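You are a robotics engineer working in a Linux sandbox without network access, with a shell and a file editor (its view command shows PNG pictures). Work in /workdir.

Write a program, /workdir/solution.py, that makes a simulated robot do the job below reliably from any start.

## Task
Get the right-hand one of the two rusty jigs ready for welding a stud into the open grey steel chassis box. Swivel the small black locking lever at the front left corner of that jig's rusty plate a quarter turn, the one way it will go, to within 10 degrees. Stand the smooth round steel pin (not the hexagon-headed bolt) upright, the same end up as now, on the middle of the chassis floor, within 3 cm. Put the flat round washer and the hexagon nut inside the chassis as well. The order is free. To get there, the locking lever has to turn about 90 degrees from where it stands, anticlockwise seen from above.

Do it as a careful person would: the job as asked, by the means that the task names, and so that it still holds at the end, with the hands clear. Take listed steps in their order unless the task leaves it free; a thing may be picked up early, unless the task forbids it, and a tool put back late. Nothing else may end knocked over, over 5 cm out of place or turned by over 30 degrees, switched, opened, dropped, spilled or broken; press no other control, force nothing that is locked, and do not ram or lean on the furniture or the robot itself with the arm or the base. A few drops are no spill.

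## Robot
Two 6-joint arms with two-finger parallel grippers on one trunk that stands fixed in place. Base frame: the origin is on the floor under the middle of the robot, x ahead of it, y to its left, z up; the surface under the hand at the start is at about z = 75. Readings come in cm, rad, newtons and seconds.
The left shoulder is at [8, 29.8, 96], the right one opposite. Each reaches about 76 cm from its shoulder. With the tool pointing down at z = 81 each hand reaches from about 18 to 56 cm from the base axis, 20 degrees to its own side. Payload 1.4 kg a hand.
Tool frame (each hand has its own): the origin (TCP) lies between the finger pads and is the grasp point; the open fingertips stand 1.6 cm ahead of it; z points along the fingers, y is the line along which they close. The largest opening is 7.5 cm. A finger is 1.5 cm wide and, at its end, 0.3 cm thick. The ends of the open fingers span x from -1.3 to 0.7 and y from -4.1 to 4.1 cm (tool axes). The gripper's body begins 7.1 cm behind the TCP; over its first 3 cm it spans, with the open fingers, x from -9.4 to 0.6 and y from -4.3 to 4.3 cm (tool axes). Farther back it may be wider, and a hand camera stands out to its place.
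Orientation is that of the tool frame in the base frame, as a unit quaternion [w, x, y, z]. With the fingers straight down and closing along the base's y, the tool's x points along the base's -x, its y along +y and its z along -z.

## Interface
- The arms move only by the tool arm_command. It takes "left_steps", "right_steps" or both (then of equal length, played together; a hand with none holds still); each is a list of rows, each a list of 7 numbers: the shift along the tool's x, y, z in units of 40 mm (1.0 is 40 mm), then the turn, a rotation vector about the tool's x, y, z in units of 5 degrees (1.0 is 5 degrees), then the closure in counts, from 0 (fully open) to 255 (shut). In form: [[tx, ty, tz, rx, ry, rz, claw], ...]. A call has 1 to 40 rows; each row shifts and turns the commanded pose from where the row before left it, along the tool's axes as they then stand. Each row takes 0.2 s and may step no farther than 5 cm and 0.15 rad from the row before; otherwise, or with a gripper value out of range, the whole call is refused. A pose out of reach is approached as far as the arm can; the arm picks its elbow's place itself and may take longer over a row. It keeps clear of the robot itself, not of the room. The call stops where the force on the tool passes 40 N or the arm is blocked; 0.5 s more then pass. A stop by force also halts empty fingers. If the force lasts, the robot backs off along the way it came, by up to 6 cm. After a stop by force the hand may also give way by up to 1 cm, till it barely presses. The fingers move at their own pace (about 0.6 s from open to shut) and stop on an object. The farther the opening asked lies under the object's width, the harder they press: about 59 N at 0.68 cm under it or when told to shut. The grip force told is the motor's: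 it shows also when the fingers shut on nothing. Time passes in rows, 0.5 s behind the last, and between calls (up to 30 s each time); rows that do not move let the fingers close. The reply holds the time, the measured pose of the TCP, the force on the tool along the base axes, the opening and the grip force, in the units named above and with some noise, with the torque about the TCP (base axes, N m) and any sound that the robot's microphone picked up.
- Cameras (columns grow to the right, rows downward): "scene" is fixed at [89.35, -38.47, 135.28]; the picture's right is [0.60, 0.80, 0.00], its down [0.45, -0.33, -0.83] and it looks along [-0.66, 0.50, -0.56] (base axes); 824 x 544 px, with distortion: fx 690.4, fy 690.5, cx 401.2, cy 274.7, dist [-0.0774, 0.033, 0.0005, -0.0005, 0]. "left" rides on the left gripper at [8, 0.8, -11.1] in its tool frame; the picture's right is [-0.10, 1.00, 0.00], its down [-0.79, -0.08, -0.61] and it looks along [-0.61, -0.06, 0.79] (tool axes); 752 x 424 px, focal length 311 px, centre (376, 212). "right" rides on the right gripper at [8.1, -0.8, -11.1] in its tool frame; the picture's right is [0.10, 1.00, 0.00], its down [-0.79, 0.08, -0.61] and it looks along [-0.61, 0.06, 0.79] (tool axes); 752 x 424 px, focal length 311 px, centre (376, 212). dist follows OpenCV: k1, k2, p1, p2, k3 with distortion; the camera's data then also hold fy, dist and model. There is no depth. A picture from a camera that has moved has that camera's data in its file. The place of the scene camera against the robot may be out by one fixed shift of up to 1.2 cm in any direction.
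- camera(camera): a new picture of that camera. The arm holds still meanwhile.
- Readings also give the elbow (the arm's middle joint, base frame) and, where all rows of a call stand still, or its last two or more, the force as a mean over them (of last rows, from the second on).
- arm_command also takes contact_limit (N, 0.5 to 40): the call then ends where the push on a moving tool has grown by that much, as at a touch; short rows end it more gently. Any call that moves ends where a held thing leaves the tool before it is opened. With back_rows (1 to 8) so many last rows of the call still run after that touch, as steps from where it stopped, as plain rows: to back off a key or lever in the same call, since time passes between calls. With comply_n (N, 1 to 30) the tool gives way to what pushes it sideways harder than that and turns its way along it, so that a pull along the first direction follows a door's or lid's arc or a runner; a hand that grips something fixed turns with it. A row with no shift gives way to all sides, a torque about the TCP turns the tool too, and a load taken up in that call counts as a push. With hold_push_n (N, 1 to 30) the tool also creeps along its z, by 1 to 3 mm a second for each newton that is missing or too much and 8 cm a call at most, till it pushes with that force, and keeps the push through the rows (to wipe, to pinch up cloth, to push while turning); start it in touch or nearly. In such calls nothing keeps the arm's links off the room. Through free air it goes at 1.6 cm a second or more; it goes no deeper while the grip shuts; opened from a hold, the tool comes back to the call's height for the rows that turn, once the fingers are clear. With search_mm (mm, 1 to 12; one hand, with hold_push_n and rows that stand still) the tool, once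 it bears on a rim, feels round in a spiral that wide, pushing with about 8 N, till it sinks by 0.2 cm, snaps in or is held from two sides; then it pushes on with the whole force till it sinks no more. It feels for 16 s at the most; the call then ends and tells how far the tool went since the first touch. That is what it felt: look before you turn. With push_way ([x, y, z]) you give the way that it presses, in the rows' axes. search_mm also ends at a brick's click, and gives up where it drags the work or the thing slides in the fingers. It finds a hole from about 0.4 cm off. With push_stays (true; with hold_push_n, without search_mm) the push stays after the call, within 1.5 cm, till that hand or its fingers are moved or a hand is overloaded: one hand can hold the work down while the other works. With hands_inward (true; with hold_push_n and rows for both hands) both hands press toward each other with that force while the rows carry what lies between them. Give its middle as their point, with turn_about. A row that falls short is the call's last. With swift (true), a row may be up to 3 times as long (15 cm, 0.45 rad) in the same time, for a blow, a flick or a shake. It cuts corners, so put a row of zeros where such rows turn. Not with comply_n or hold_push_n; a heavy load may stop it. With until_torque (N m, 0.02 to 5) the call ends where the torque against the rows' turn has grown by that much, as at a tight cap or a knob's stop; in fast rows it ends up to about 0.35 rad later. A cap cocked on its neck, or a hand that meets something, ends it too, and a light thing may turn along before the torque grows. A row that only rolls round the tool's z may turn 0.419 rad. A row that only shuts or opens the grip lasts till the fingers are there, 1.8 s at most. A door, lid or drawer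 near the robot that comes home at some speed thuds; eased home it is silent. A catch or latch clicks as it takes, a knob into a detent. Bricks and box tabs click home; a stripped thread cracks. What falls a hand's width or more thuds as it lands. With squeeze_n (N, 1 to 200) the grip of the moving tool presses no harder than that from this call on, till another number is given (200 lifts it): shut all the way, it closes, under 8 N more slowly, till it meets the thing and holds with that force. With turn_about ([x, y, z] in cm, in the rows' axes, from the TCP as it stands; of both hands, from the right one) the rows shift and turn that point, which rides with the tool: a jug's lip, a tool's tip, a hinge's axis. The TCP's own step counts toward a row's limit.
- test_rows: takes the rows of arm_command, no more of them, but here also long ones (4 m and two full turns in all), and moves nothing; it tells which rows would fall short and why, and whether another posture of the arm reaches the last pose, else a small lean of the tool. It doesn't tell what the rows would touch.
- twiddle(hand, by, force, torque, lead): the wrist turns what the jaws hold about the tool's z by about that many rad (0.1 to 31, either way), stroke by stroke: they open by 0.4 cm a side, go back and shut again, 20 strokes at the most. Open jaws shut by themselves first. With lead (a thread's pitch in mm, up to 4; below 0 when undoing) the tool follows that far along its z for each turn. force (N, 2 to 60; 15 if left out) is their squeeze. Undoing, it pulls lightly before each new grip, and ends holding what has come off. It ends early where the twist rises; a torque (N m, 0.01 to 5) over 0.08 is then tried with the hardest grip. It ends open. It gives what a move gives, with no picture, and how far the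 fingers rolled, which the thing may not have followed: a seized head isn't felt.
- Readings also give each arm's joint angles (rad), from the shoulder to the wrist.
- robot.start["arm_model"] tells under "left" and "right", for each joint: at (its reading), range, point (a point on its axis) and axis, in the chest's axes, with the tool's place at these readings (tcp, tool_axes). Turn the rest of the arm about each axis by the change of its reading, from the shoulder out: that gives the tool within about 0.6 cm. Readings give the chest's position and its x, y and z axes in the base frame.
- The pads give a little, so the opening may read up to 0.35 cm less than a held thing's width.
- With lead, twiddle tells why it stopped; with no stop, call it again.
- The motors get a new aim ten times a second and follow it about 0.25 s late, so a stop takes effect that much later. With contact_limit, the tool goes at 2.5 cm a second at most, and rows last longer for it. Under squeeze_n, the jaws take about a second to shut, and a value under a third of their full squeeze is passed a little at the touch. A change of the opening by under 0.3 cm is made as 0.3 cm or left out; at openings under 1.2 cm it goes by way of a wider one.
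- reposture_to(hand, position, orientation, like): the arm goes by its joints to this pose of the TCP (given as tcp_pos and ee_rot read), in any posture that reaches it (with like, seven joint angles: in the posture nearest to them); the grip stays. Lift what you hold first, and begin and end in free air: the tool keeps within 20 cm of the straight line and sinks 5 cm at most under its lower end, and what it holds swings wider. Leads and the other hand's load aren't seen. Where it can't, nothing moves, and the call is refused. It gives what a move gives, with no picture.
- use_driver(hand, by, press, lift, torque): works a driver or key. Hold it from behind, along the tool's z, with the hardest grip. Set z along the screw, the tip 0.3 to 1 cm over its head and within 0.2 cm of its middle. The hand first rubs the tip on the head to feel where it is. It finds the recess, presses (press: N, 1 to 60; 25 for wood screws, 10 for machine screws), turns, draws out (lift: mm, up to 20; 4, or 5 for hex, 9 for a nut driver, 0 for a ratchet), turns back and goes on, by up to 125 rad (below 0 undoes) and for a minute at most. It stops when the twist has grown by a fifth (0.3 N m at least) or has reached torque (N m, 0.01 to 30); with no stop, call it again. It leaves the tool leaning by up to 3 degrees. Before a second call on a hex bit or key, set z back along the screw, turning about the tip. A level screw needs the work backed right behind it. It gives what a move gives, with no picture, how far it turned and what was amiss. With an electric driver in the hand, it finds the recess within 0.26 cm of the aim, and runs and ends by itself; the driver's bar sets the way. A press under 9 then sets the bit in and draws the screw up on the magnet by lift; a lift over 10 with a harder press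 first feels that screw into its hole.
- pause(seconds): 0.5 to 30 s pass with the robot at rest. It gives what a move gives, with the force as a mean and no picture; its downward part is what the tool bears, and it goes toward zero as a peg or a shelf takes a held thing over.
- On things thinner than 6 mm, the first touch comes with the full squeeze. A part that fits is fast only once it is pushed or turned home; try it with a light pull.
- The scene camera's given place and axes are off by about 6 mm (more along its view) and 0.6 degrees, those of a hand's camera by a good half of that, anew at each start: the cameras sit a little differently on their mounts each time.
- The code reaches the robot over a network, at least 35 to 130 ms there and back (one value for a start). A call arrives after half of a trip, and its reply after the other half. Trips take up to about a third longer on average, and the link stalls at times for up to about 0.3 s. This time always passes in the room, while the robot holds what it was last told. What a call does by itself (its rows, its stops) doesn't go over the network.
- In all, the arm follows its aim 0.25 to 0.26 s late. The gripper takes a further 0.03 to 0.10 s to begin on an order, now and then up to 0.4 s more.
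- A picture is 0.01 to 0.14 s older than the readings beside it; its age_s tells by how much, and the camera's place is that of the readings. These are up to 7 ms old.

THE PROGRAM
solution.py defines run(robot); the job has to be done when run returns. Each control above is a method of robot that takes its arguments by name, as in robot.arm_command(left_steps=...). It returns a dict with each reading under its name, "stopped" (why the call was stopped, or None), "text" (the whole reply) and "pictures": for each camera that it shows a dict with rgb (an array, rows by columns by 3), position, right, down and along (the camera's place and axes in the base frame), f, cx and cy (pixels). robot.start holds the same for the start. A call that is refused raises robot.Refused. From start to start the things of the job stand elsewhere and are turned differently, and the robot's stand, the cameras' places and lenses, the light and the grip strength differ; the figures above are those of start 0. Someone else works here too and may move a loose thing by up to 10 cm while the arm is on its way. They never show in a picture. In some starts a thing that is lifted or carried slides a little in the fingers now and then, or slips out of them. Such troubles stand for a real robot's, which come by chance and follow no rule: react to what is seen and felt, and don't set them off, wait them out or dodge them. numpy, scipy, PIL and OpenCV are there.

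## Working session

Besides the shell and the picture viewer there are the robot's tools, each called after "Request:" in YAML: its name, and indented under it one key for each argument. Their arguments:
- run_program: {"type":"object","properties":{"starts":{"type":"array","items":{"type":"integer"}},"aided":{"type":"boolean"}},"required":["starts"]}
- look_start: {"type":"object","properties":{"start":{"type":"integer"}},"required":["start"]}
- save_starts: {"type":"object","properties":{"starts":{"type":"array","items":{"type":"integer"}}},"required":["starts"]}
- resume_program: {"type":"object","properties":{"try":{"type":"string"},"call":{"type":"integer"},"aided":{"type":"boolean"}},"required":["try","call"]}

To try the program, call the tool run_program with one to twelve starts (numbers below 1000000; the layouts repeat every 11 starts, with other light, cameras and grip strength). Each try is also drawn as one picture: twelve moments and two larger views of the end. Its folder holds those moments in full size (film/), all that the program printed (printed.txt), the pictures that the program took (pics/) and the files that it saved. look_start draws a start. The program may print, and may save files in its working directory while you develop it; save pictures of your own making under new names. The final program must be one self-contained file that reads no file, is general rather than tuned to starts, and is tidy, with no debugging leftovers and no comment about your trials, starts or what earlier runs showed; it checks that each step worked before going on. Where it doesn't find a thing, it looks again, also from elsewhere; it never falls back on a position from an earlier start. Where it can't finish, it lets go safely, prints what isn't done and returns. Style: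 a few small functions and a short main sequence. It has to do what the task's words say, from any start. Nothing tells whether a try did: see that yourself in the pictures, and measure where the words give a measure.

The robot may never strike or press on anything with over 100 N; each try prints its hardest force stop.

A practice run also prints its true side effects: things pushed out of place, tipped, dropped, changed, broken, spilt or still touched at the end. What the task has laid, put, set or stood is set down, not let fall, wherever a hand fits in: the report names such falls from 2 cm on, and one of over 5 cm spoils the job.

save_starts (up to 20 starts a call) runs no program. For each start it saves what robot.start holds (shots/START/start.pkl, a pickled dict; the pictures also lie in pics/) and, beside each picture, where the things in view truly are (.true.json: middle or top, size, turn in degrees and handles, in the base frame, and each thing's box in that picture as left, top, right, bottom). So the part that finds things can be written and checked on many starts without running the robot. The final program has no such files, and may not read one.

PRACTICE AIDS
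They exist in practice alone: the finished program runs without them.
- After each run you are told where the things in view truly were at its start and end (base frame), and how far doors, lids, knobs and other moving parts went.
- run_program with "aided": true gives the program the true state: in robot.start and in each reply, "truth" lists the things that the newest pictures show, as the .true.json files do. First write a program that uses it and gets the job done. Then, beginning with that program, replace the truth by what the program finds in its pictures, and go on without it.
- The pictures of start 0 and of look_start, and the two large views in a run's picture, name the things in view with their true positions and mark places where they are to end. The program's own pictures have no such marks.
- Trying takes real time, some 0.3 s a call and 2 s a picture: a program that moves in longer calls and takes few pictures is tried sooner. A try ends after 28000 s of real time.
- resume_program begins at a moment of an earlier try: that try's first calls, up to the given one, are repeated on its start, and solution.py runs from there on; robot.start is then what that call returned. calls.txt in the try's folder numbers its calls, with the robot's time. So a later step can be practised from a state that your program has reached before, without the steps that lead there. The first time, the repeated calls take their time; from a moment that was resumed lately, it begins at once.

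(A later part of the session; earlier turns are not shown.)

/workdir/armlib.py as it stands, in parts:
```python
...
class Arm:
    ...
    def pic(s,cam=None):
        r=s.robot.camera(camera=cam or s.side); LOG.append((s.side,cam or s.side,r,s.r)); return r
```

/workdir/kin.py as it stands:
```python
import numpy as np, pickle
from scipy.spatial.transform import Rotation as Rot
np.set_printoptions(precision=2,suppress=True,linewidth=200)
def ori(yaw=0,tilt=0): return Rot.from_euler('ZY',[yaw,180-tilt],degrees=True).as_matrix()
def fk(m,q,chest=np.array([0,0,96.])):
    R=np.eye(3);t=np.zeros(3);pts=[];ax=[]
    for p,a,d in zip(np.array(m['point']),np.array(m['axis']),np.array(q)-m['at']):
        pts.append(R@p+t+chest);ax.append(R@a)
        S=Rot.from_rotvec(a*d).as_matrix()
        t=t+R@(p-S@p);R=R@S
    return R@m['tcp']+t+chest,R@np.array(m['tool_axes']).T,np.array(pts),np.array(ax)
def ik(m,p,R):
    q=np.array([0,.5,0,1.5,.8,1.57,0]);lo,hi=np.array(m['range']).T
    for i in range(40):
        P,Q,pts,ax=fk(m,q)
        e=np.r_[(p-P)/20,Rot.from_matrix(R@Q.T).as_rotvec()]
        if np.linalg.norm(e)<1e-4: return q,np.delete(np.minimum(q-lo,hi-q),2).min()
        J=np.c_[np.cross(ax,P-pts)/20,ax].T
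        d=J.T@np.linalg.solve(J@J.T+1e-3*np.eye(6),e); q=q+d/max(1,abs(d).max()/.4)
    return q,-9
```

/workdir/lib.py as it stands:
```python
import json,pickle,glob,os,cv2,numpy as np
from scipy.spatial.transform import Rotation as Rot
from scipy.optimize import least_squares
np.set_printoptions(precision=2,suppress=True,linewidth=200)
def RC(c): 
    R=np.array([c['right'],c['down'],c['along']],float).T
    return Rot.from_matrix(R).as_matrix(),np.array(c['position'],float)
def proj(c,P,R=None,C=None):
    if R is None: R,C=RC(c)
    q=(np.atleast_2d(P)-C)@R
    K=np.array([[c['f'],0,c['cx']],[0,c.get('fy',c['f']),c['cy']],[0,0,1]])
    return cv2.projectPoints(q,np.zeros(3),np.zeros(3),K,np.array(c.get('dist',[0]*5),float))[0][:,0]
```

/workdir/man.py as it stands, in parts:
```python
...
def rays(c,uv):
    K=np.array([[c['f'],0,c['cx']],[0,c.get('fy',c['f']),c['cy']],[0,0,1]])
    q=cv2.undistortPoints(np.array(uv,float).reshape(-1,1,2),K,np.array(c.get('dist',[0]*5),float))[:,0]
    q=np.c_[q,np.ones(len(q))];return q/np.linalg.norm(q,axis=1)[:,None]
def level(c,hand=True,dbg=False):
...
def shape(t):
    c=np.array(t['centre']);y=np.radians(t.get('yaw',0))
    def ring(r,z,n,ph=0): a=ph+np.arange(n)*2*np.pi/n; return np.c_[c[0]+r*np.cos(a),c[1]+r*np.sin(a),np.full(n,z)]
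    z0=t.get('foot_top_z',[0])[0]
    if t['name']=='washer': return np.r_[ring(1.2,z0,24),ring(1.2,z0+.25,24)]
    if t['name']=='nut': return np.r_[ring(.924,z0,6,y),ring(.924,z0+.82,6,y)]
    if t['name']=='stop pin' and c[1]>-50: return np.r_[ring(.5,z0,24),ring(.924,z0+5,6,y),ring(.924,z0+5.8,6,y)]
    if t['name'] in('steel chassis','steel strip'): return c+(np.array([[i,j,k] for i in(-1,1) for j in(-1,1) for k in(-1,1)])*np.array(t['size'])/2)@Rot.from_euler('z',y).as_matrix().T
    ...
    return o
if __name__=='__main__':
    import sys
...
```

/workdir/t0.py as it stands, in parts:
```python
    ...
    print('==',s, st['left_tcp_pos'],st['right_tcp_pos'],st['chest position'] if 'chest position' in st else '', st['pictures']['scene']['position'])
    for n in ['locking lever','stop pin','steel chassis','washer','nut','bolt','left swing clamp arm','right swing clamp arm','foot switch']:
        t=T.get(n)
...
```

```bash
cd /workdir; cat > ba.py <<'E'
from man import *
import sys,itertools
from scipy.sparse import lil_matrix
d=sys.argv[1]
st,LOG=pickle.load(open(d+'/log.pkl','rb'))
V=[];sift=cv2.SIFT_create(contrastThreshold=.015)
yy,xx=np.mgrid[:424,:752];mask=(~((yy>160)&(abs(xx-376)<110+(yy-160)*1.1)&((abs(xx-376)>65)|(yy>305)))).astype(np.uint8)
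for side,cam,r,a in LOG[:-8]:
    c=r['pictures'][cam];w,_,_=level(c,cam!='scene');R0,C0=RC(c);dR=Rot.from_rotvec(w).as_matrix()
    tcp=np.array(a[side+'_tcp_pos'])
    C=tcp+dR@(C0-tcp) if cam!='scene' else C0
    k,de=sift.detectAndCompute(cv2.cvtColor(c['rgb'],cv2.COLOR_RGB2GRAY),None if cam=='scene' else mask)
    de=np.sqrt(de/de.sum(1,keepdims=True))
    V.append(dict(cam=cam,c=c,R=dR@R0,C=C,C0=C0,Ci=C.copy(),tcp=tcp,Rt=dR@Rot.from_quat(np.roll(a[side+'_ee_rot'],-1)).as_matrix(),q=a[side+'_joint angles'],ray=rays(c,np.array([p.pt for p in k])+.25),de=de))
I,J,A,B=[],[],[],[]
bf=cv2.BFMatcher()
for i,j in itertools.combinations(range(len(V)),2):
    a,b=V[i],V[j];t=a['C']-b['C']
    if np.linalg.norm(t)<4: continue
    m=[x for x,y in bf.knnMatch(a['de'],b['de'],k=2) if x.distance<.75*y.distance]
    if len(m)<6: continue
    ra=a['ray'][[x.queryIdx for x in m]]@a['R'].T;rb=b['ray'][[x.trainIdx for x in m]]@b['R'].T
    e=np.cross(ra,rb)@t/np.linalg.norm(t);k=abs(e)<.03
    if k.sum()<6: continue
    k=np.flatnonzero(k)[::max(1,k.sum()//60)]
    I+=[i]*len(k);J+=[j]*len(k);A+=list(ra[k]);B+=list(rb[k])
I,J,A,B=map(np.array,(I,J,A,B));n=len(V);Ci=np.array([v['C'] for v in V]);print(len(I))
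def res(x,sc):
    x=x.reshape(n,6);C=Ci+x[:,:3];a=A+np.cross(x[I,3:]/100,A);b=B+np.cross(x[J,3:]/100,B);t=C[I]-C[J]
    e=(np.cross(a,b)*t).sum(1)/np.sqrt((np.cross(t,a)**2).sum(1)+(np.cross(t,b)**2).sum(1))*311
    return np.r_[e/np.sqrt(1+(e/sc)**2)/.3,(x[:,:3]/1).ravel(),(x[:,3:]/.3).ravel()]
S=lil_matrix((len(I)+6*n,6*n))
for k in range(6): S[np.arange(len(I)),I*6+k]=1;S[np.arange(len(I)),J*6+k]=1
for i in range(n):
    for k in range(3): S[len(I)+i*3+k,i*6+k]=1;S[len(I)+3*n+i*3+k,i*6+3+k]=1
from scipy.optimize._numdiff import approx_derivative
x=np.zeros(6*n)
for sc in (8,4,2,1,1,.6,.6):
  for it in range(3):
    Jm=approx_derivative(lambda x:res(x,1e6),x,method='2-point',sparsity=S).toarray();r=res(x,1e6)
    w=np.ones(len(r));w[:len(I)]=1/(1+(r[:len(I)]*.3/sc)**2)**2
    x=x-np.linalg.solve(Jm.T@(Jm*w[:,None]),Jm.T@(w*r))
print('med',np.median(abs(r[:len(I)]))*.3)
x=x.reshape(n,6)
for i,v in enumerate(V):
    v['C']=v['C']+x[i,:3];v['R']=Rot.from_rotvec(x[i,3:]/100).as_matrix()@v['R'];del v['de'],v['ray']
    if i%2==0: print(i,v['cam'],v['tcp'].round(),x[i,:3],np.degrees(x[i,3:]/100),((I==i)|(J==i)).sum())
pickle.dump((V,st['truth']),open(d+'/ba.pkl','wb'))
E
time python3 ba.py runs/003_start0; python3 ba.py runs/003_start2
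```

```text
8838
med 0.1677496554234034
0 scene [ 26.  28. 101.] [-2.06  1.6  -0.38] [-0.23  0.17 -0.13] 48
2 left [ 24.  10. 101.] [0.32 0.94 0.09] [-0.21  0.05 -0.06] 996
4 left [30. -8. 97.] [0.35 1.03 0.01] [0.04 0.05 0.01] 220
6 left [ 44.   3. 101.] [-0.34  0.46 -0.07] [0.12 0.25 0.03] 242
8 left [50. -2. 91.] [-0.23  0.52 -0.18] [0.27 0.19 0.1 ] 129
10 left [ 36.   8. 101.] [-0.13  0.61  0.07] [ 0.16 -0.03  0.06] 631
12 left [35. 12. 89.] [-0.28  0.55  0.28] [-0.24 -0.17 -0.06] 653
14 left [33. 12. 94.] [-0.04  0.4   0.42] [ 0.09 -0.02  0.03] 590
16 left [28. 35. 86.] [-0.46 -0.49  0.45] [ 0.01 -0.02 -0.02] 389
18 left [26. 21. 95.] [-0.16  0.42  0.21] [-0.01 -0.19  0.04] 813
20 left [26. 21. 94.] [-0.06  0.32  0.32] [-0.01 -0.03  0.05] 788
22 left [29.  9. 92.] [0.17 0.65 0.04] [ 0.04 -0.08 -0.01] 643
24 left [29.  9. 96.] [ 0.1   0.58 -0.05] [-0.03  0.05  0.01] 740
26 right [ 24. -10. 101.] [ 0.51 -0.95  0.19] [ 0.07 -0.22  0.05] 491
28 right [30.  8. 97.] [ 0.79 -1.43  0.  ] [-0.07  0.1  -0.08] 387
30 right [ 44.  -6. 100.] [-0.21 -0.29 -0.61] [ 0.02 -0.05 -0.02] 295
32 right [50. -1. 91.] [-0.28 -0.77  0.  ] [-0.16  0.15  0.01] 87
34 right [ 36.  -8. 100.] [-0.03 -0.66  0.08] [-0.02  0.06 -0.04] 292
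36 right [29.  9. 92.] [ 0.77 -1.36 -0.46] [ 0.04  0.12 -0.15] 463
38 right [29.  9. 95.] [ 0.77 -1.43 -0.63] [ 0.06 -0.13 -0.04] 377
9314
med 0.19798230982157342
0 scene [ 26.  28. 101.] [ 0.65 -0.28 -0.23] [0.02 0.04 0.02] 191
2 left [ 24.  10. 101.] [-0.22 -0.39 -0.31] [-0.09 -0.15 -0.12] 997
4 left [30. -8. 97.] [-0.11 -0.45 -0.39] [ 0.08 -0.12 -0.03] 741
6 left [ 44.   3. 101.] [ 0.09 -0.36  0.17] [0.05 0.21 0.04] 455
8 left [50. -2. 91.] [ 0.05 -0.36 -0.42] [-0.12 -0.21  0.16] 112
10 left [ 37.   8. 101.] [ 0.14 -0.18 -0.17] [ 0.13 -0.03  0.06] 634
12 left [35. 12. 89.] [ 0.09 -0.1  -0.25] [ 0.01 -0.09 -0.04] 363
14 left [33. 12. 94.] [ 0.12 -0.03 -0.36] [ 0.03 -0.07  0.06] 421
16 left [38. 31. 86.] [ 0.35  0.45 -0.2 ] [ 0.05 -0.03 -0.03] 280
18 left [28. -3. 96.] [-0.2  -0.42 -0.48] [ 0.09  0.08 -0.03] 847
20 left [27. -3. 94.] [-0.29 -0.43 -0.62] [ 0.05  0.07 -0.06] 652
22 left [29. -9. 93.] [-0.21 -0.36 -0.08] [ 0.11 -0.35 -0.02] 630
24 left [29. -9. 95.] [-0.27 -0.46 -0.22] [ 0.01 -0.25 -0.01] 634
26 right [ 24. -10. 101.] [-0.03  0.67  0.66] [-0.02 -0.25 -0.04] 655
28 right [30.  8. 97.] [0.01 0.06 0.3 ] [ 0.1  -0.15  0.06] 356
30 right [ 44.  -5. 100.] [0.08 0.71 0.41] [-0.25  0.26  0.  ] 323
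32 right [50. -1. 91.] [0.05 0.35 0.56] [-0.31  0.43  0.02] 132
34 right [ 36.  -8. 100.] [-0.07  0.37  0.56] [-0.09 -0.01 -0.1 ] 603
36 right [29. -9. 92.] [-0.24  0.18  0.43] [-0.09  0.07 -0.03] 502
38 right [28. -9. 96.] [-0.25  0.18  0.43] [0.   0.04 0.02] 544
real	0m23.797s
user	0m37.207s
sys	0m1.608s
```

```bash
cd /workdir; cat > t4.py <<'E'
from lib import *
rows=[]
for n,dz,dy in (('stop pin',0,0),('locking lever',0,.5),('nut',0,0),('washer',0,0)):
  o=[]
  for d in ('runs/003_start0','runs/003_start2'):
    V,T=pickle.load(open(d+'/ba.pkl','rb'));T={t['name']:t for t in T[::-1]}
    P=np.array(T[n]['centre'])+[0,dy,0];k=0
    for i in np.argsort([np.linalg.norm(v['C']-P) for v in V]):
        v=V[i];u=proj(v['c'],P,v['R'],v['C'])[0];z=((P-v['C'])@v['R'])[2]
        if z>0 and 20<u[0]<730 and 15<u[1]<190 and k<(4 if d[-1]=='0' else 3):
            s=int((7 if len(n)>6 else 4)*311/z);k+=1
            im=cv2.resize(cv2.getRectSubPix(v['c']['rgb'][...,::-1].copy(),(s,s),tuple(u)),(220,220),interpolation=cv2.INTER_CUBIC)[::-1,::-1].copy()
            cv2.putText(im,f'{d[-1]}:{i}',(3,12),0,.4,(0,255,255));o.append(im)
  o+=[o[0]*0]*(7-len(o));rows.append(np.hstack(o))
cv2.imwrite('v/a.png',np.vstack(rows))
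E
python3 t4.py
```

```text
(no output)
```

View /workdir/v/a.png

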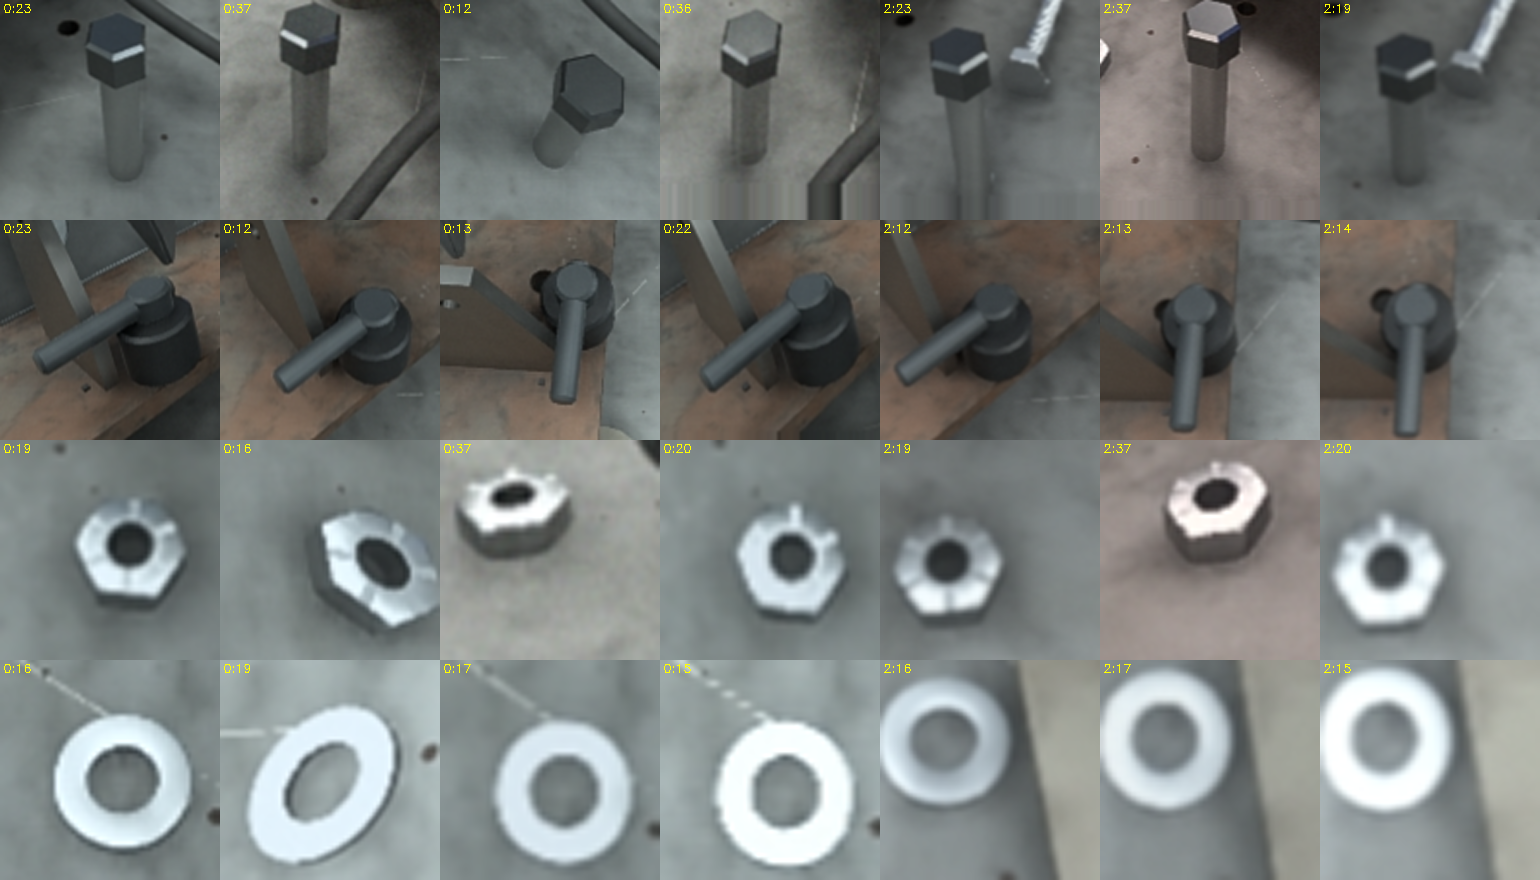

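```bash
cd /workdir; cat > vis.py <<'E'
import cv2, numpy as np
from scipy.spatial.transform import Rotation as Rot
class View:
    def __init__(s,pic,R,C,eps=1.2,sig=.8,wide=2.5):
        s.R,s.C=R,C
        s.K=np.array([[pic['f'],0,pic['cx']-.5],[0,pic.get('fy',pic['f']),pic['cy']-.5],[0,0,1]])
        rgb=pic['rgb']
        if 'dist' in pic: rgb=cv2.undistort(rgb,s.K,np.array(pic['dist'],float))
        s.rgb=rgb
        im=cv2.GaussianBlur(rgb.astype(np.float32),(0,0),sig)
        g=cv2.Scharr(im,-1,1,0)/32+1j*cv2.Scharr(im,-1,0,1)/32
        g2=(g*g).mean(2);e=abs(g2)
        F=g2/np.sqrt((e+1e-6)*(cv2.GaussianBlur(e,(0,0),wide)+eps**2))/1.6
        s.F=np.dstack([F.real,F.imag,np.ones_like(e)]).astype(np.float32)
    def project(s,P):
        q=(P-s.C.astype(P.dtype))@(s.R@s.K.T).astype(P.dtype)
        return q[...,:2]/np.maximum(q[...,2:],1)
def line(a,b,n,facing=(0,0),round_=0):
    a,b=np.array(a,float),np.array(b,float);t=(b-a)/np.linalg.norm(b-a)
    return [[*(a+(b-a)*(i+.5)/n),*t,*facing,round_] for i in range(n)]
def circle(r,z,n,span=np.pi):
    return [[r*np.cos(a),r*np.sin(a),z,-np.sin(a),np.cos(a),0,0,0,1] for a in span*((2*np.arange(n)+1)/n-1)]
def flanks(r,z0,z1,n): return line((0,r,z0),(0,r,z1),n,round_=1)+line((0,-r,z0),(0,-r,z1),n,round_=1)
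def hexagon(r,z,n,near=0):
    c=[(r*np.cos(a),r*np.sin(a),z) for a in np.arange(7)*np.pi/3]
    return sum((line(a,b,n,near*np.add(a,b)[:2]) for a,b in zip(c,c[1:])),[])
def place(view,model,poses):
    m=np.float32(model);poses=np.float32(poses)
    to=(view.C[0]-poses[:,:1]+1j*(view.C[1]-poses[:,1:2])).astype(np.complex64)
    turn=np.where(m[:,8]>0,to/abs(to),np.exp(1j*poses[:,3:]))
    p,t,f=((m[:,k]+1j*m[:,k+1])*turn for k in (0,3,6))
    P=np.stack(np.broadcast_arrays(p.real,p.imag,m[:,2]),-1)+poses[:,None,:3]
    T=np.stack(np.broadcast_arrays(t.real,t.imag,m[:,5]),-1)
    u=view.project(P);d=view.project(P+.1*T)-u
    return u,d[...,0]+1j*d[...,1],(f*to.conj()).real>=0
def score(view,model,poses,need=.9):
    u,d,vis=place(view,model,poses)
    F=cv2.remap(view.F,u,None,cv2.INTER_LINEAR)
    a=-((F[...,0]-1j*F[...,1])*d*d).real/(abs(d)**2+1e-9)
    return (a*vis).sum(1)/np.maximum((F[...,2]*vis).sum(1),need*vis.sum(1))
def draw(view,model,pose,S=220):
    u,d,vis=place(view,model,[pose]);u=u[0][vis[0]];c=(u.min(0)+u.max(0))/2;s=int(np.ptp(u,axis=0).max()*1.3+6)
    im=cv2.resize(cv2.getRectSubPix(view.rgb[...,::-1].copy(),(s,s),tuple(map(float,c))),(S,S),interpolation=cv2.INTER_CUBIC)
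    for p in (u-c)*S/s+(S-1)/2: cv2.circle(im,tuple((p*16).astype(int)),12,(0,0,255),-1,16,4)
    return im
E
cat > t5.py <<'E'
from lib import *
from vis import *
from scipy.optimize import minimize
MK={'washer':(lambda p:circle(p[0],.25,20)+circle(p[1],.25,12),[1.2,.65]),
'nut':(lambda p:hexagon(p[0],p[1],3)+hexagon(p[0],p[3],2,1)+circle(p[2],.84,12),[.92,.75,.39,.05]),
'stop pin':(lambda p:hexagon(p[0],p[1],3)+hexagon(.92,p[2],3,1)+flanks(p[3],.1,3.2,8)+circle(p[4],0,6,1.4),[.88,5.75,4.8,.6,.55]),
'locking lever':(lambda p:circle(p[0],0,10,1.5)+flanks(p[0],0,p[1],4)+circle(p[2],p[3],10)+line((.8,p[4],p[5]),(p[7],p[4],p[6]),8)+line((.8,-p[4],p[5]),(p[7],-p[4],p[6]),8)+line((p[7]+.1,-.3,p[6]),(p[7]+.1,.3,p[6]),3),[1.2,2.2,.65,3.5,.35,3.0,4.1,3.8])}
rng=np.random.default_rng(0);data={n:[] for n in MK}
for d in ('runs/003_start0','runs/003_start2'):
    V,T=pickle.load(open(d+'/ba.pkl','rb'));T={t['name']:t for t in T[::-1]}
    W=[View(v['c'],v['R'],v['C']) for v in V];A=[];B=[]
    for n,(mk,p0) in MK.items():
        t=T[n];P=np.array([*t['centre'][:2],75,np.radians(t['yaw'])] if 'yaw' in t else [*t['pivot'],np.pi/2])
        use=[w for w in W[1:] if np.linalg.norm(w.C-P[:3])<38 and (lambda u:(u>15).all() and (u[:,0]<740).all() and (u[:,1]<170).all())(w.project(np.array([P[:3],P[:3]+[0,0,4]])))]
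        sd=np.array([.5,.5,.5,.05]);b=P
        for it in range(9):
            c=b+rng.normal(size=(1500,4))*sd;c[0]=b;sc=sum(score(w,mk(p0),c) for w in use)/len(use);b=c[sc.argmax()];sd*=.6
        print(n,len(use),b-P,sc.max());data[n].append((use,b));A.append(b[:3]);B.append(P[:3])
    A=np.array(A)[:3];B=np.array(B)[:3];k=np.linalg.norm(B-B.mean(0))/np.linalg.norm(A-A.mean(0));print('scale',k)
    for v in V: v['C']=(v['C']-A.mean(0))*k+B.mean(0)
    pickle.dump((V,list(T.values())),open(d+'/ba2.pkl','wb'))
rows=[]
for n,(mk,p0) in MK.items():
    k=len(p0)
    f=lambda x:-np.mean([score(w,mk(x[:k]),[b+x[k+4*j:k+4+4*j]])[0] for j,(use,b) in enumerate(data[n]) for w in use])
    r=minimize(f,np.r_[p0,np.zeros(8)],method='L-BFGS-B',options=dict(eps=.01,maxiter=30),bounds=[(v-.4,v+.4) for v in np.r_[p0,np.zeros(8)]]);print(n,r.x,r.fun)
    rows.append(np.hstack([draw(w,mk(r.x[:k]),b+r.x[k+4*j:k+4+4*j]) for j,(use,b) in enumerate(data[n]) for w in (sorted(use,key=lambda w:np.linalg.norm(w.C-b[:3]))*2)[:3]]))
cv2.imwrite('v/a.png',np.vstack(rows))
E
time python3 t5.py
```

```text
washer 4 [-0.57 -0.27  0.88  0.1 ] 0.9349480271339417
nut 9 [-0.57 -0.04  0.92  0.01] 0.7212963457460757
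stop pin 9 [-0.62  0.17  0.78 -0.02] 0.6704440906204604
locking lever 15 [-0.72  0.08  0.32  0.09] 0.39022561818055984
scale 1.0172897963725762
washer 3 [ 0.7   0.78 -0.1  -0.09] 0.9560282429059347
nut 9 [0.54 0.67 0.04 0.02] 0.6778897944791817
stop pin 5 [ 0.56  0.63 -0.05  0.01] 0.7078346252441406
locking lever 8 [ 0.55  0.66 -0.46  0.04] 0.42939524701301085
scale 0.9954643140842782
washer [ 1.17  0.61 -0.01  0.    0.01  0.   -0.01 -0.01 -0.    0.  ] -0.9976920996393476
nut [ 0.96  0.76  0.38  0.05  0.   -0.    0.01 -0.   -0.   -0.01  0.   -0.01] -0.7289740067941172
stop pin [ 0.81  5.89  4.7   0.58  0.49  0.01  0.01 -0.01  0.02 -0.01  0.01  0.08 -0.01] -0.7522270074738705
locking lever [ 1.13  2.19  0.65  3.45  0.39  3.26  3.7   3.71 -0.03 -0.03  0.02 -0.02 -0.04 -0.02  0.05 -0.02] -0.46670308692909385
real	0m32.004s
user	0m34.986s
sys	0m0.688s
```

View /workdir/v/a.png

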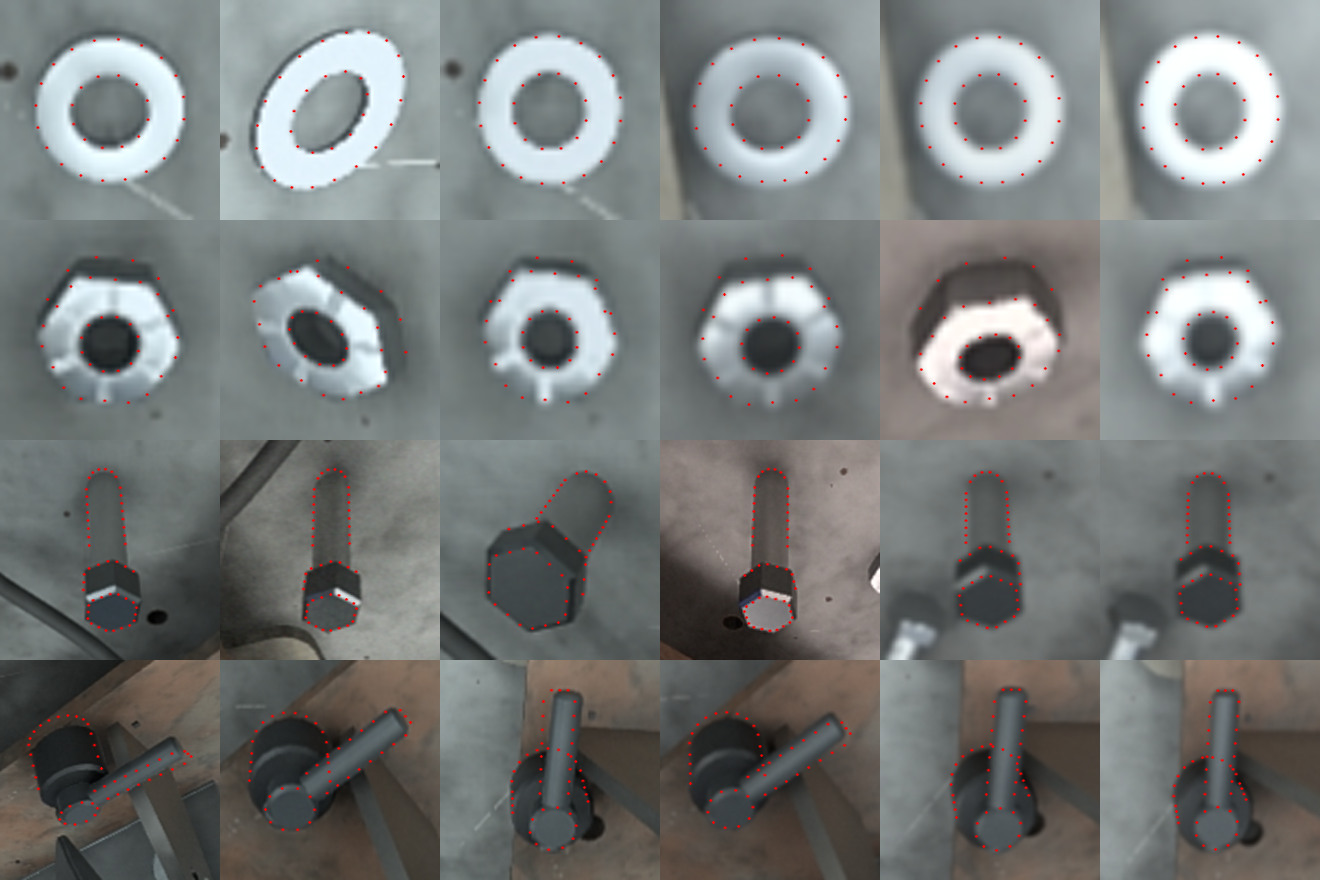

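```bash
cd /workdir; cat > ortho.py <<'E'
from lib import *
from vis import *
def ortho(w,axis,val,ra,rb,s,org=np.zeros(3),step=1):
    a,b=np.meshgrid(np.arange(ra[0],ra[1],1/s),np.arange(rb[1],rb[0],-1/s))
    P=[a,b];P.insert(axis,a*0+val);P=np.stack(P,-1)+org
    im=cv2.remap(w.rgb[...,::-1],w.project(P).astype(np.float32),None,cv2.INTER_CUBIC);im=(255*(im/255)**.7).astype(np.uint8);g=im.copy()
    for x in range(ra[0],ra[1],step): cv2.line(g,((x-ra[0])*s,0),((x-ra[0])*s,9999),(255,255,0))
    for y in range(rb[0],rb[1],step): cv2.line(g,(0,(rb[1]-y)*s),(9999,(rb[1]-y)*s),(255,255,0))
    im=cv2.addWeighted(im,.8,g,.2,0)
    for x in range(ra[0],ra[1],step): cv2.putText(im,str(x),((x-ra[0])*s+1,10),0,.33,(0,0,255))
    for y in range(rb[0],rb[1],step): cv2.putText(im,str(y),(1,(rb[1]-y)*s-1),0,.33,(0,0,255))
    return im
def hs(o):
    h=max(i.shape[0] for i in o);return np.hstack([np.pad(i,((0,h-i.shape[0]),(0,4),(0,0))) for i in o])
def vs(o):
    h=max(i.shape[1] for i in o);return np.vstack([np.pad(i,((0,4),(0,h-i.shape[1]),(0,0))) for i in o])
if __name__=='__main__':
    V,T=pickle.load(open('runs/003_start0/ba2.pkl','rb'));W=[View(v['c'],v['R'],v['C']) for v in V]
    V2,T=pickle.load(open('runs/003_start2/ba2.pkl','rb'));W2=[View(v['c'],v['R'],v['C']) for v in V2]
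    o=np.array([34.8,12.3,80])
    cv2.imwrite('v/a.png',vs([hs([ortho(W[23],0,0,(-3,6),(-2,7),40,o),ortho(W[37],0,0,(-3,6),(-2,7),40,o),ortho(W[37],1,1.8,(-3,8),(-1,8),40,o),ortho(W[13],1,2.2,(-3,8),(-1,8),40,o)]),
     hs([ortho(W[26],2,0,(-8,12),(-38,20),16,o,2),ortho(W[2],2,-5,(-18,10),(-20,38),16,o,2),vs([ortho(W2[23],1,-21.6,(-3,9),(-2,10),30,o),ortho(W2[23],1,-7,(-12,8),(-6,6),18,o,2),ortho(W[26],2,9,(10,28),(-20,-8),18,np.array([0,0,80]),2)]),vs([ortho(W2[36],1,-22.6,(-3,9),(-2,10),30,o),ortho(W[37],1,-7,(-12,8),(-6,6),18,o,2),ortho(W[13],2,9,(10,28),(0,12),18,np.array([0,0,80]),2)])])]))
E
python3 ortho.py
```

```text
(no output)
```

View /workdir/v/a.png

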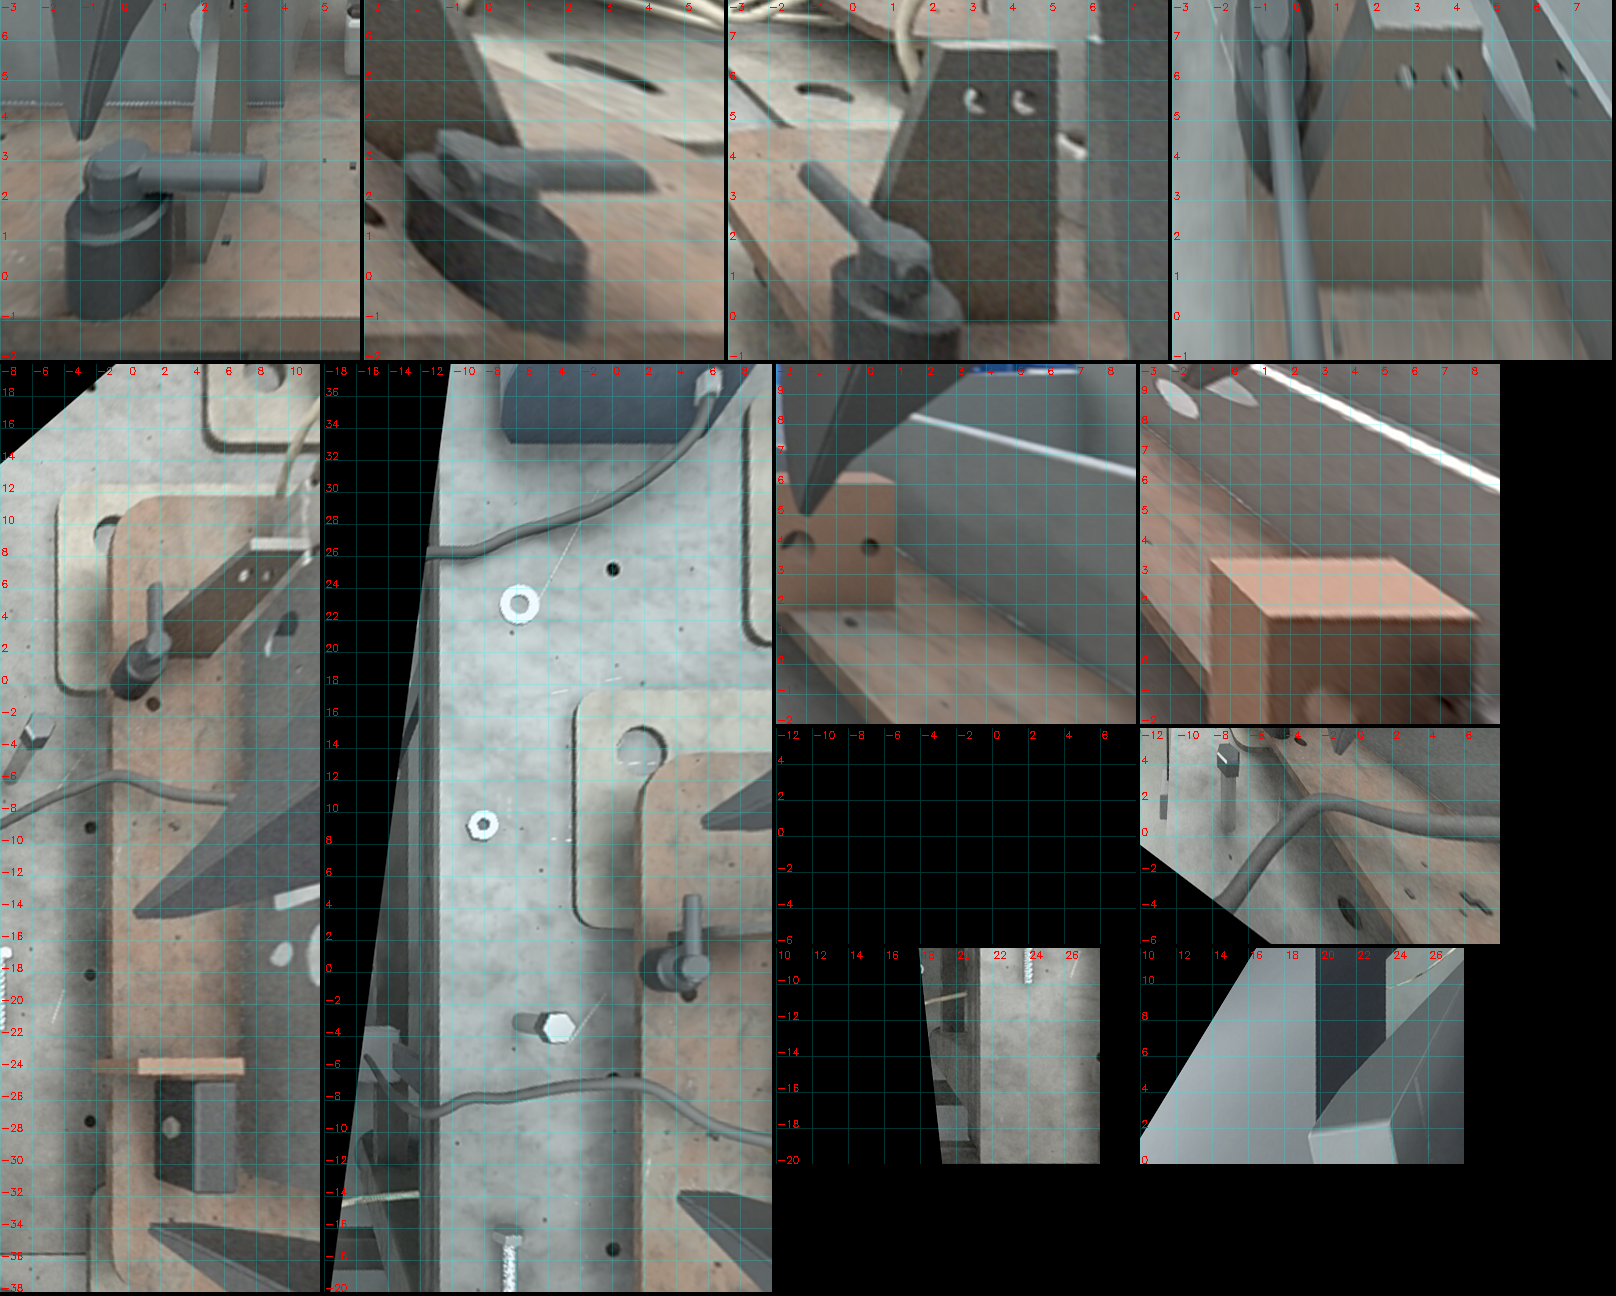

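```bash
cd /workdir; cat > t6.py <<'E'
from ortho import *
from man import rays,level
def tri(obs):
    A=np.zeros((3,3));b=np.zeros(3)
    for s,u in obs:
        c=pickle.load(open(f'shots/{s}/start.pkl','rb'))['pictures']['scene'];R,C=RC(c);R=Rot.from_rotvec(level(c,False)[0]).as_matrix()@R
        d=R@rays(c,[u])[0];M=np.eye(3)-np.outer(d,d);A+=M;b+=M@C
    return np.linalg.solve(A,b)
print('beam top',tri([(2,(711,329)),(6,(628,200)),(7,(728,478))]),'bottom',tri([(2,(700,353)),(6,(623,232)),(7,(716,502))]))
o=[]
for d in ('runs/003_start0','runs/003_start2'):
  st,LOG=pickle.load(open(d+'/log.pkl','rb'))
  for k in ((16,26) if d[-1]=='0' else (26,)):
    side,cam,r,a=LOG[k];c=r['pictures'][cam];R,C=RC(c);Rt=Rot.from_quat(np.roll(a[side+'_ee_rot'],-1)).as_matrix()
    w=View(c,Rt.T@R,Rt.T@(C-a[side+'_tcp_pos']));print(side,w.C)
    o.append(hs([ortho(w,1,3.75,(-6,2),(-5,3),40),ortho(w,1,-3.75,(-6,2),(-5,3),40),ortho(w,0,.6,(-8,8),(-9,3),27),ortho(w,0,.6,(-5,-2),(-1,3),80),ortho(w,0,.6,(2,5),(-1,3),80)]))
cv2.imwrite('v/a.png',vs(o))
E
python3 t6.py
```

```text
beam top [15.96 42.88 86.67] bottom [15.37 43.89 79.65]
left [  8.02   0.85 -11.13]
right [  8.02  -0.77 -10.98]
right [  8.03  -0.8  -10.97]
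```

View /workdir/v/a.png

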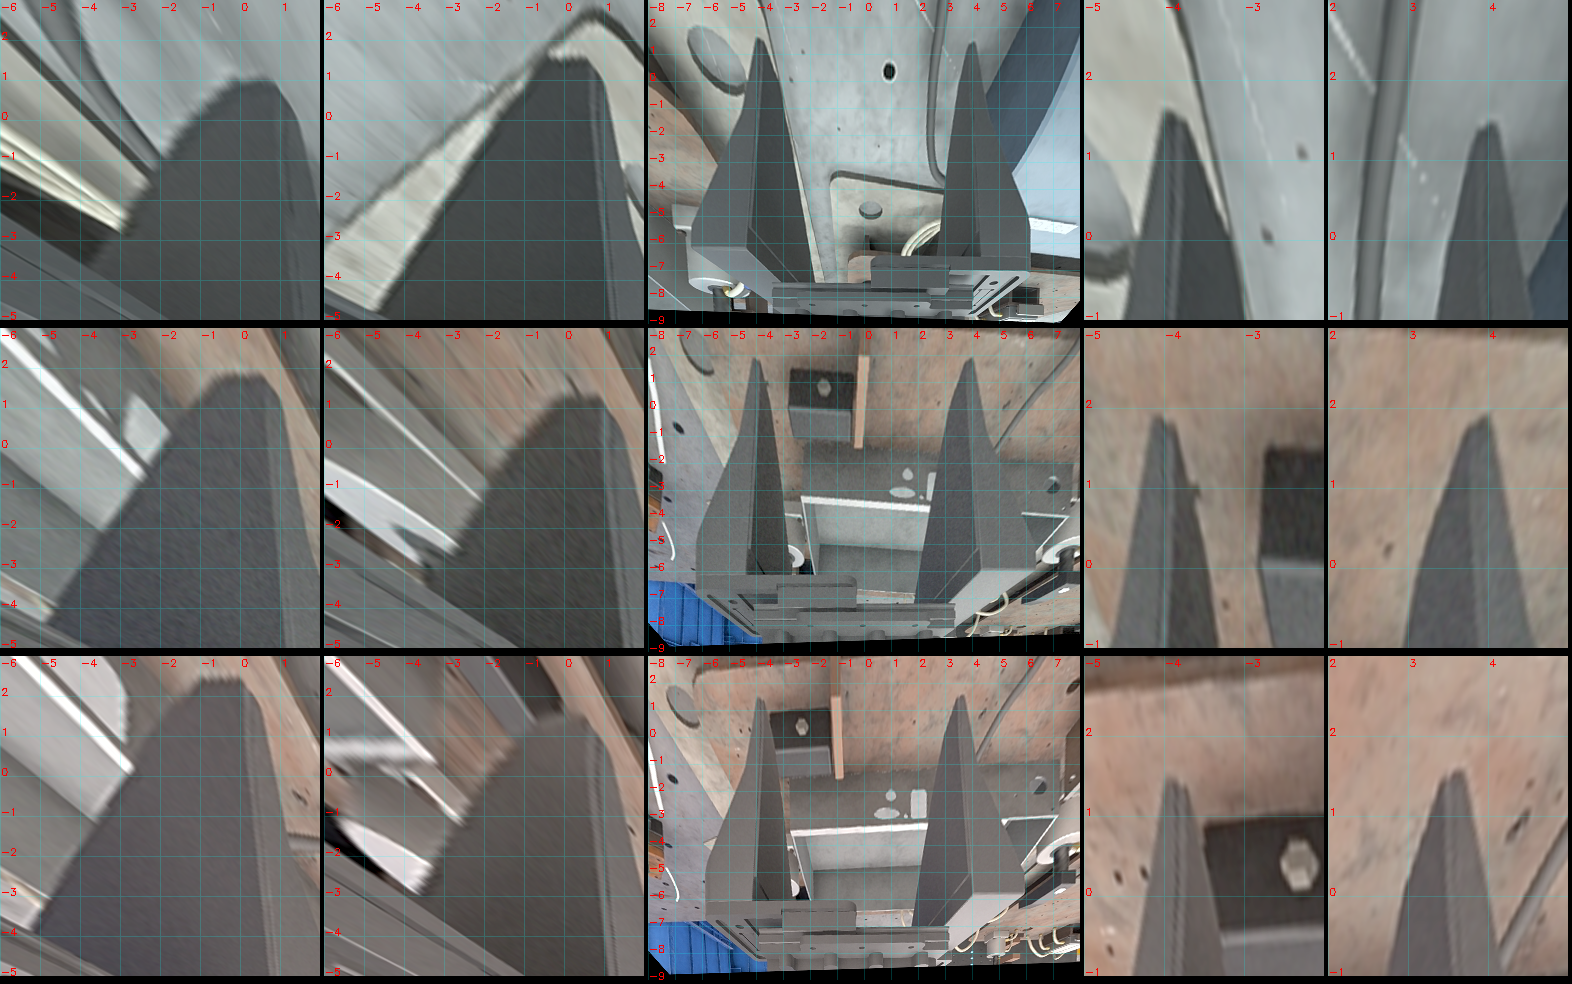

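```bash
cd /workdir; cat > vis2.py <<'E'
import cv2, numpy as np
from vis import View
def line(a,b,n,facing=(0,0,0),radius=0):
    a,b=np.array(a,float),np.array(b,float);t=(b-a)/np.linalg.norm(b-a)
    return [[*(a+(b-a)*(i+.5)/n),*t,*facing,radius] for i in range(n)]
def rod(a,b,r,n): return line(a,b,n,radius=r)+line(a,b,n,radius=-r)
def ring(r,z,sides,n=1,near=0,at=(0,0)):
    c=np.array([(np.cos(a),np.sin(a),0) for a in np.linspace(0,2*np.pi,sides+1)])*r/np.cos(np.pi/sides)
    return sum((line(a+(*at,z),b+(*at,z),n,near*(a+b)) for a,b in zip(c,c[1:])),[])
def path(c,gap): return sum((line(a,b,max(1,round(np.linalg.norm(np.subtract(a,b))/gap))) for a,b in zip(c,c[1:])),[])
def rect(x0,x1,y0,y1,z,gap): return path([(x0,y0,z),(x1,y0,z),(x1,y1,z),(x0,y1,z),(x0,y0,z)],gap)
def place(view,model,poses):
    m=np.float32(model);poses=np.float32(poses)
    turn=np.exp(1j*poses[:,3:])
    p,t,f=((m[:,k]+1j*m[:,k+1])*turn for k in (0,3,6))
    o=poses[:,:3]-np.float32(view.C)
    P=(p.real+o[:,:1],p.imag+o[:,1:2],m[:,2]+o[:,2:]);T=(t.real,t.imag,m[:,5])
    M=np.float32(view.K@view.R.T)
    x,y,z=(r[0]*P[0]+r[1]*P[1]+r[2]*P[2] for r in M);dx,dy,dz=(r[0]*T[0]+r[1]*T[1]+r[2]*T[2] for r in M)
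    z=np.maximum(z,1e-3);u=(x+1j*y)/z;d=dx+1j*dy-u*dz;n=1j*d/(abs(d)+1e-6)
    u=u+n*m[:,9]*np.float32(view.K[0,0])/z
    return np.dstack([u.real,u.imag]),n,f.real*P[0]+f.imag*P[1]+m[:,8]*P[2]<=0
def score(view,model,poses,need=1):
    u,n,vis=place(view,model,poses)
    F=cv2.remap(view.F,u,None,cv2.INTER_LINEAR)
    a=((F[...,0]-1j*F[...,1])*n*n).real
    return (a*vis).sum(1)/vis.sum(1)
def draw(view,model,pose,S=220):
    u,d,vis=place(view,model,[pose]);u=u[0][vis[0]];c=(u.min(0)+u.max(0))/2;s=int(np.ptp(u,axis=0).max()*1.3+6)
    im=cv2.resize(cv2.getRectSubPix(view.rgb[...,::-1].copy(),(s,s),tuple(map(float,c))),(S,S),interpolation=cv2.INTER_CUBIC)
    for p in (u-c)*S/s+(S-1)/2: cv2.circle(im,tuple((p*16).astype(int)),12,(0,0,255),-1,16,4)
    return im
def full(view,items):
    im=view.rgb[...,::-1].copy()
    for model,pose in items:
        u,d,vis=place(view,model,[pose])
        for p in u[0][vis[0]]:
            if abs(p).max()<2000: cv2.circle(im,tuple((p*16).astype(int)),14,(0,0,255),-1,16,4)
    return im
rng=np.random.default_rng(0)
def cem(views,model,b,sd,n=600,it=8):
    b=np.array(b,float);sd=np.array(sd,float)
    for i in range(it):
        c=b+rng.normal(size=(n*(6 if i==0 else 1),4))*sd;c[0]=b;sc=sum(score(w,model,c) for w in views)/len(views);b=c[sc.argmax()];sd=sd*.55
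    return b,sc.max()
def scan(mk,p,data,r=.3):
    p=np.array(p,float)
    for k in range(len(p)):
        vals=p[k]+np.linspace(-r,r,13);sc=[]
        for v in vals:
            p[k]=v;m=np.float32(mk(p));sc.append(np.mean([score(w,m,[b])[0] for w,b in data]))
        p[k]=vals[np.argmax(sc)]
    return p,max(sc)
E
cat > t7.py <<'E'
from lib import *
from vis2 import *
from man import level
from kin import fk
JIG=(lambda p:line((p[0],-34,0),(p[0],8,0),20)+line((2,p[1],0),(8,p[1],0),5)+line((p[2],4,p[3]),(p[2],15,p[3]),7)+line((-1,p[4],p[3]),(20,p[4],p[3]),9)
  +line((p[5],p[7],p[9]),(p[6],p[7],p[9]),4)+line((p[5],p[8],p[9]),(p[6],p[8],p[9]),4)+line((p[5],p[7],p[9]),(p[10],p[7],3),4)+line((p[5],p[8],p[9]),(p[10],p[8],3),4)
  +line((p[11],p[13],p[15]),(p[12],p[13],p[15]),5)+line((p[11],p[14],p[15]),(p[12],p[14],p[15]),5)+line((p[11],p[13],0),(p[11],p[13],p[15]),4)+line((p[11],p[14],0),(p[11],p[14],p[15]),4)+ring(p[16],p[3],10,at=p[17:19]),
  [-1.2,11.7,-2.9,-4,17,2.1,5.1,1.65,2.2,6.8,.6,-2.4,3.2,-24.3,-23.5,4.7,1.5,1.3,13.5])
LEV=(lambda p:ring(p[0],0,16,near=1)+rod((0,0,0),(0,0,1.8),p[1],3)+ring(p[2],p[3],10)+rod((.8,0,p[4]),(3.4,0,p[4]),p[5],8)+line((p[6],-.3,p[4]),(p[6],.3,p[4]),2),[1.1,1.15,.6,3.1,2.65,.4,3.6])
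CH=(lambda p:rect(-p[0],p[0],-p[1],p[1],p[2],1.5)+line((-p[3],-16,p[2]),(-p[3],6,p[2]),10)+rect(-p[4],p[4],-p[5],p[5],p[6],2.5),[7.7,16.7,9.2,7,7.6,16.6,.3])
D={'j':[],'l':[],'c':[]};WW=[]
for d in ('runs/003_start0','runs/003_start2'):
    V,T=pickle.load(open(d+'/ba2.pkl','rb'));W=[View(v['c'],v['R'],v['C']) for v in V];WW+=W
    st=pickle.load(open(d+'/log.pkl','rb'))[0]
    print('fk err',np.abs([fk(st['arm_model'][v['cam']],v['q'])[0]-v['tcp'] for v in V[1:]]).max(0))
pj=np.array([34.8,12.3,80,0]);pl=pj+[0,0,0,np.pi/2];pc=np.array([49.5,-1.5,80,0])
P=[JIG[1],LEV[1],CH[1]]
for r in (.4,.2,.1):
    for i,(M,b) in enumerate(((JIG,pj),(LEV,pl),(CH,pc))):
        P[i],s=scan(M[0],P[i],[(w,b) for w in WW],r)
        if r==.1: print(P[i],s)
    allm=np.r_[JIG[0](P[0]),np.array(CH[0](P[2]))+np.r_[(pc-pj)[:3],np.zeros(7)]]
    sh=np.array([cem([w],allm,pj,[.25,.25,.25,0],150,5)[0]-pj for w in WW])[:,:3]
    for w,s in zip(WW,sh-np.median(sh,0)): w.C=w.C-s
it=[(JIG[0](P[0]),pj),(LEV[0](P[1]),pl),(CH[0](P[2]),pc)]
cv2.imwrite('v/a.png',np.vstack([np.hstack([full(WW[i],it) for i in r]) for r in ((12,26),(23,30))]))
FG=(lambda p:sum((line((.6,s*p[0],1.4),(.6,s*p[1],-2.5),10)+line((p[2],s*3.75,1.2),(p[3],s*3.75,-3.5),8)+line((.6,s*3.7,1.6),(.6,s*3.9,1.6),2)+line((.6,s*4.3,p[4]),(.6,s*5.8,p[4]),3) for s in(1,-1)),[]),[4.05,4.95,-.75,-4.1,-6.3])
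FW=[]
for s in os.listdir('shots'):
    a=pickle.load(open(f'shots/{s}/start.pkl','rb'))
    for side in('left','right'):
        c=a['pictures'][side];R,C=RC(c);Rt=Rot.from_quat(np.roll(a[side+'_ee_rot'],-1)).as_matrix()
        FW.append(View(c,Rt.T@R,Rt.T@(C-a[side+'_tcp_pos'])))
p=FG[1]
for r in (.3,.2,.1):
    B=[cem([w],FG[0](p),[0,0,0,0],[.2,.2,.2,0],200,6) for w in FW];p,s=scan(FG[0],p,[(w,b[0]) for w,b in zip(FW,B)],r)
    print(p,s,np.mean([b[0] for b in B],0),np.std([b[0] for b in B],0),min(b[1] for b in B))
print(np.mean([b[0] for b in B[::2]],0),np.mean([b[0] for b in B[1::2]],0))
E
time python3 t7.py
```

```text
fk err [0.08 0.06 0.07]
fk err [0.07 0.08 0.05]
[ -1.    11.72  -2.63  -4.12  17.18   2.15   4.9    1.5    2.03   6.87   0.72  -2.27   3.32 -24.28 -23.45   5.07   1.55   1.37  13.48] 0.3884306773071376
[1.13 1.28 0.63 3.07 2.67 0.38 3.68] 0.33516933610763505
[ 7.3  16.75  8.87  7.3   7.45 16.5   0.35] 0.2383492494022454
[ 4.05  4.9  -0.8  -4.   -6.3 ] 0.6495957489750811 [-0.16 -0.02  0.06  0.  ] [0.18 0.23 0.31 0.  ] 0.3533343854157821
[ 4.05  4.87 -0.83 -3.97 -6.3 ] 0.659348525862763 [-0.13 -0.03  0.05  0.  ] [0.23 0.22 0.32 0.  ] 0.36462456247080927
[ 4.05  4.85 -0.83 -3.97 -6.3 ] 0.6651068413315188 [-0.13 -0.03  0.08  0.  ] [0.21 0.23 0.32 0.  ] 0.36106918169104535
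[-0.12  0.01 -0.07  0.  ] [-0.14 -0.06  0.24  0.  ]
real	0m26.851s
user	0m26.294s
sys	0m0.948s
```

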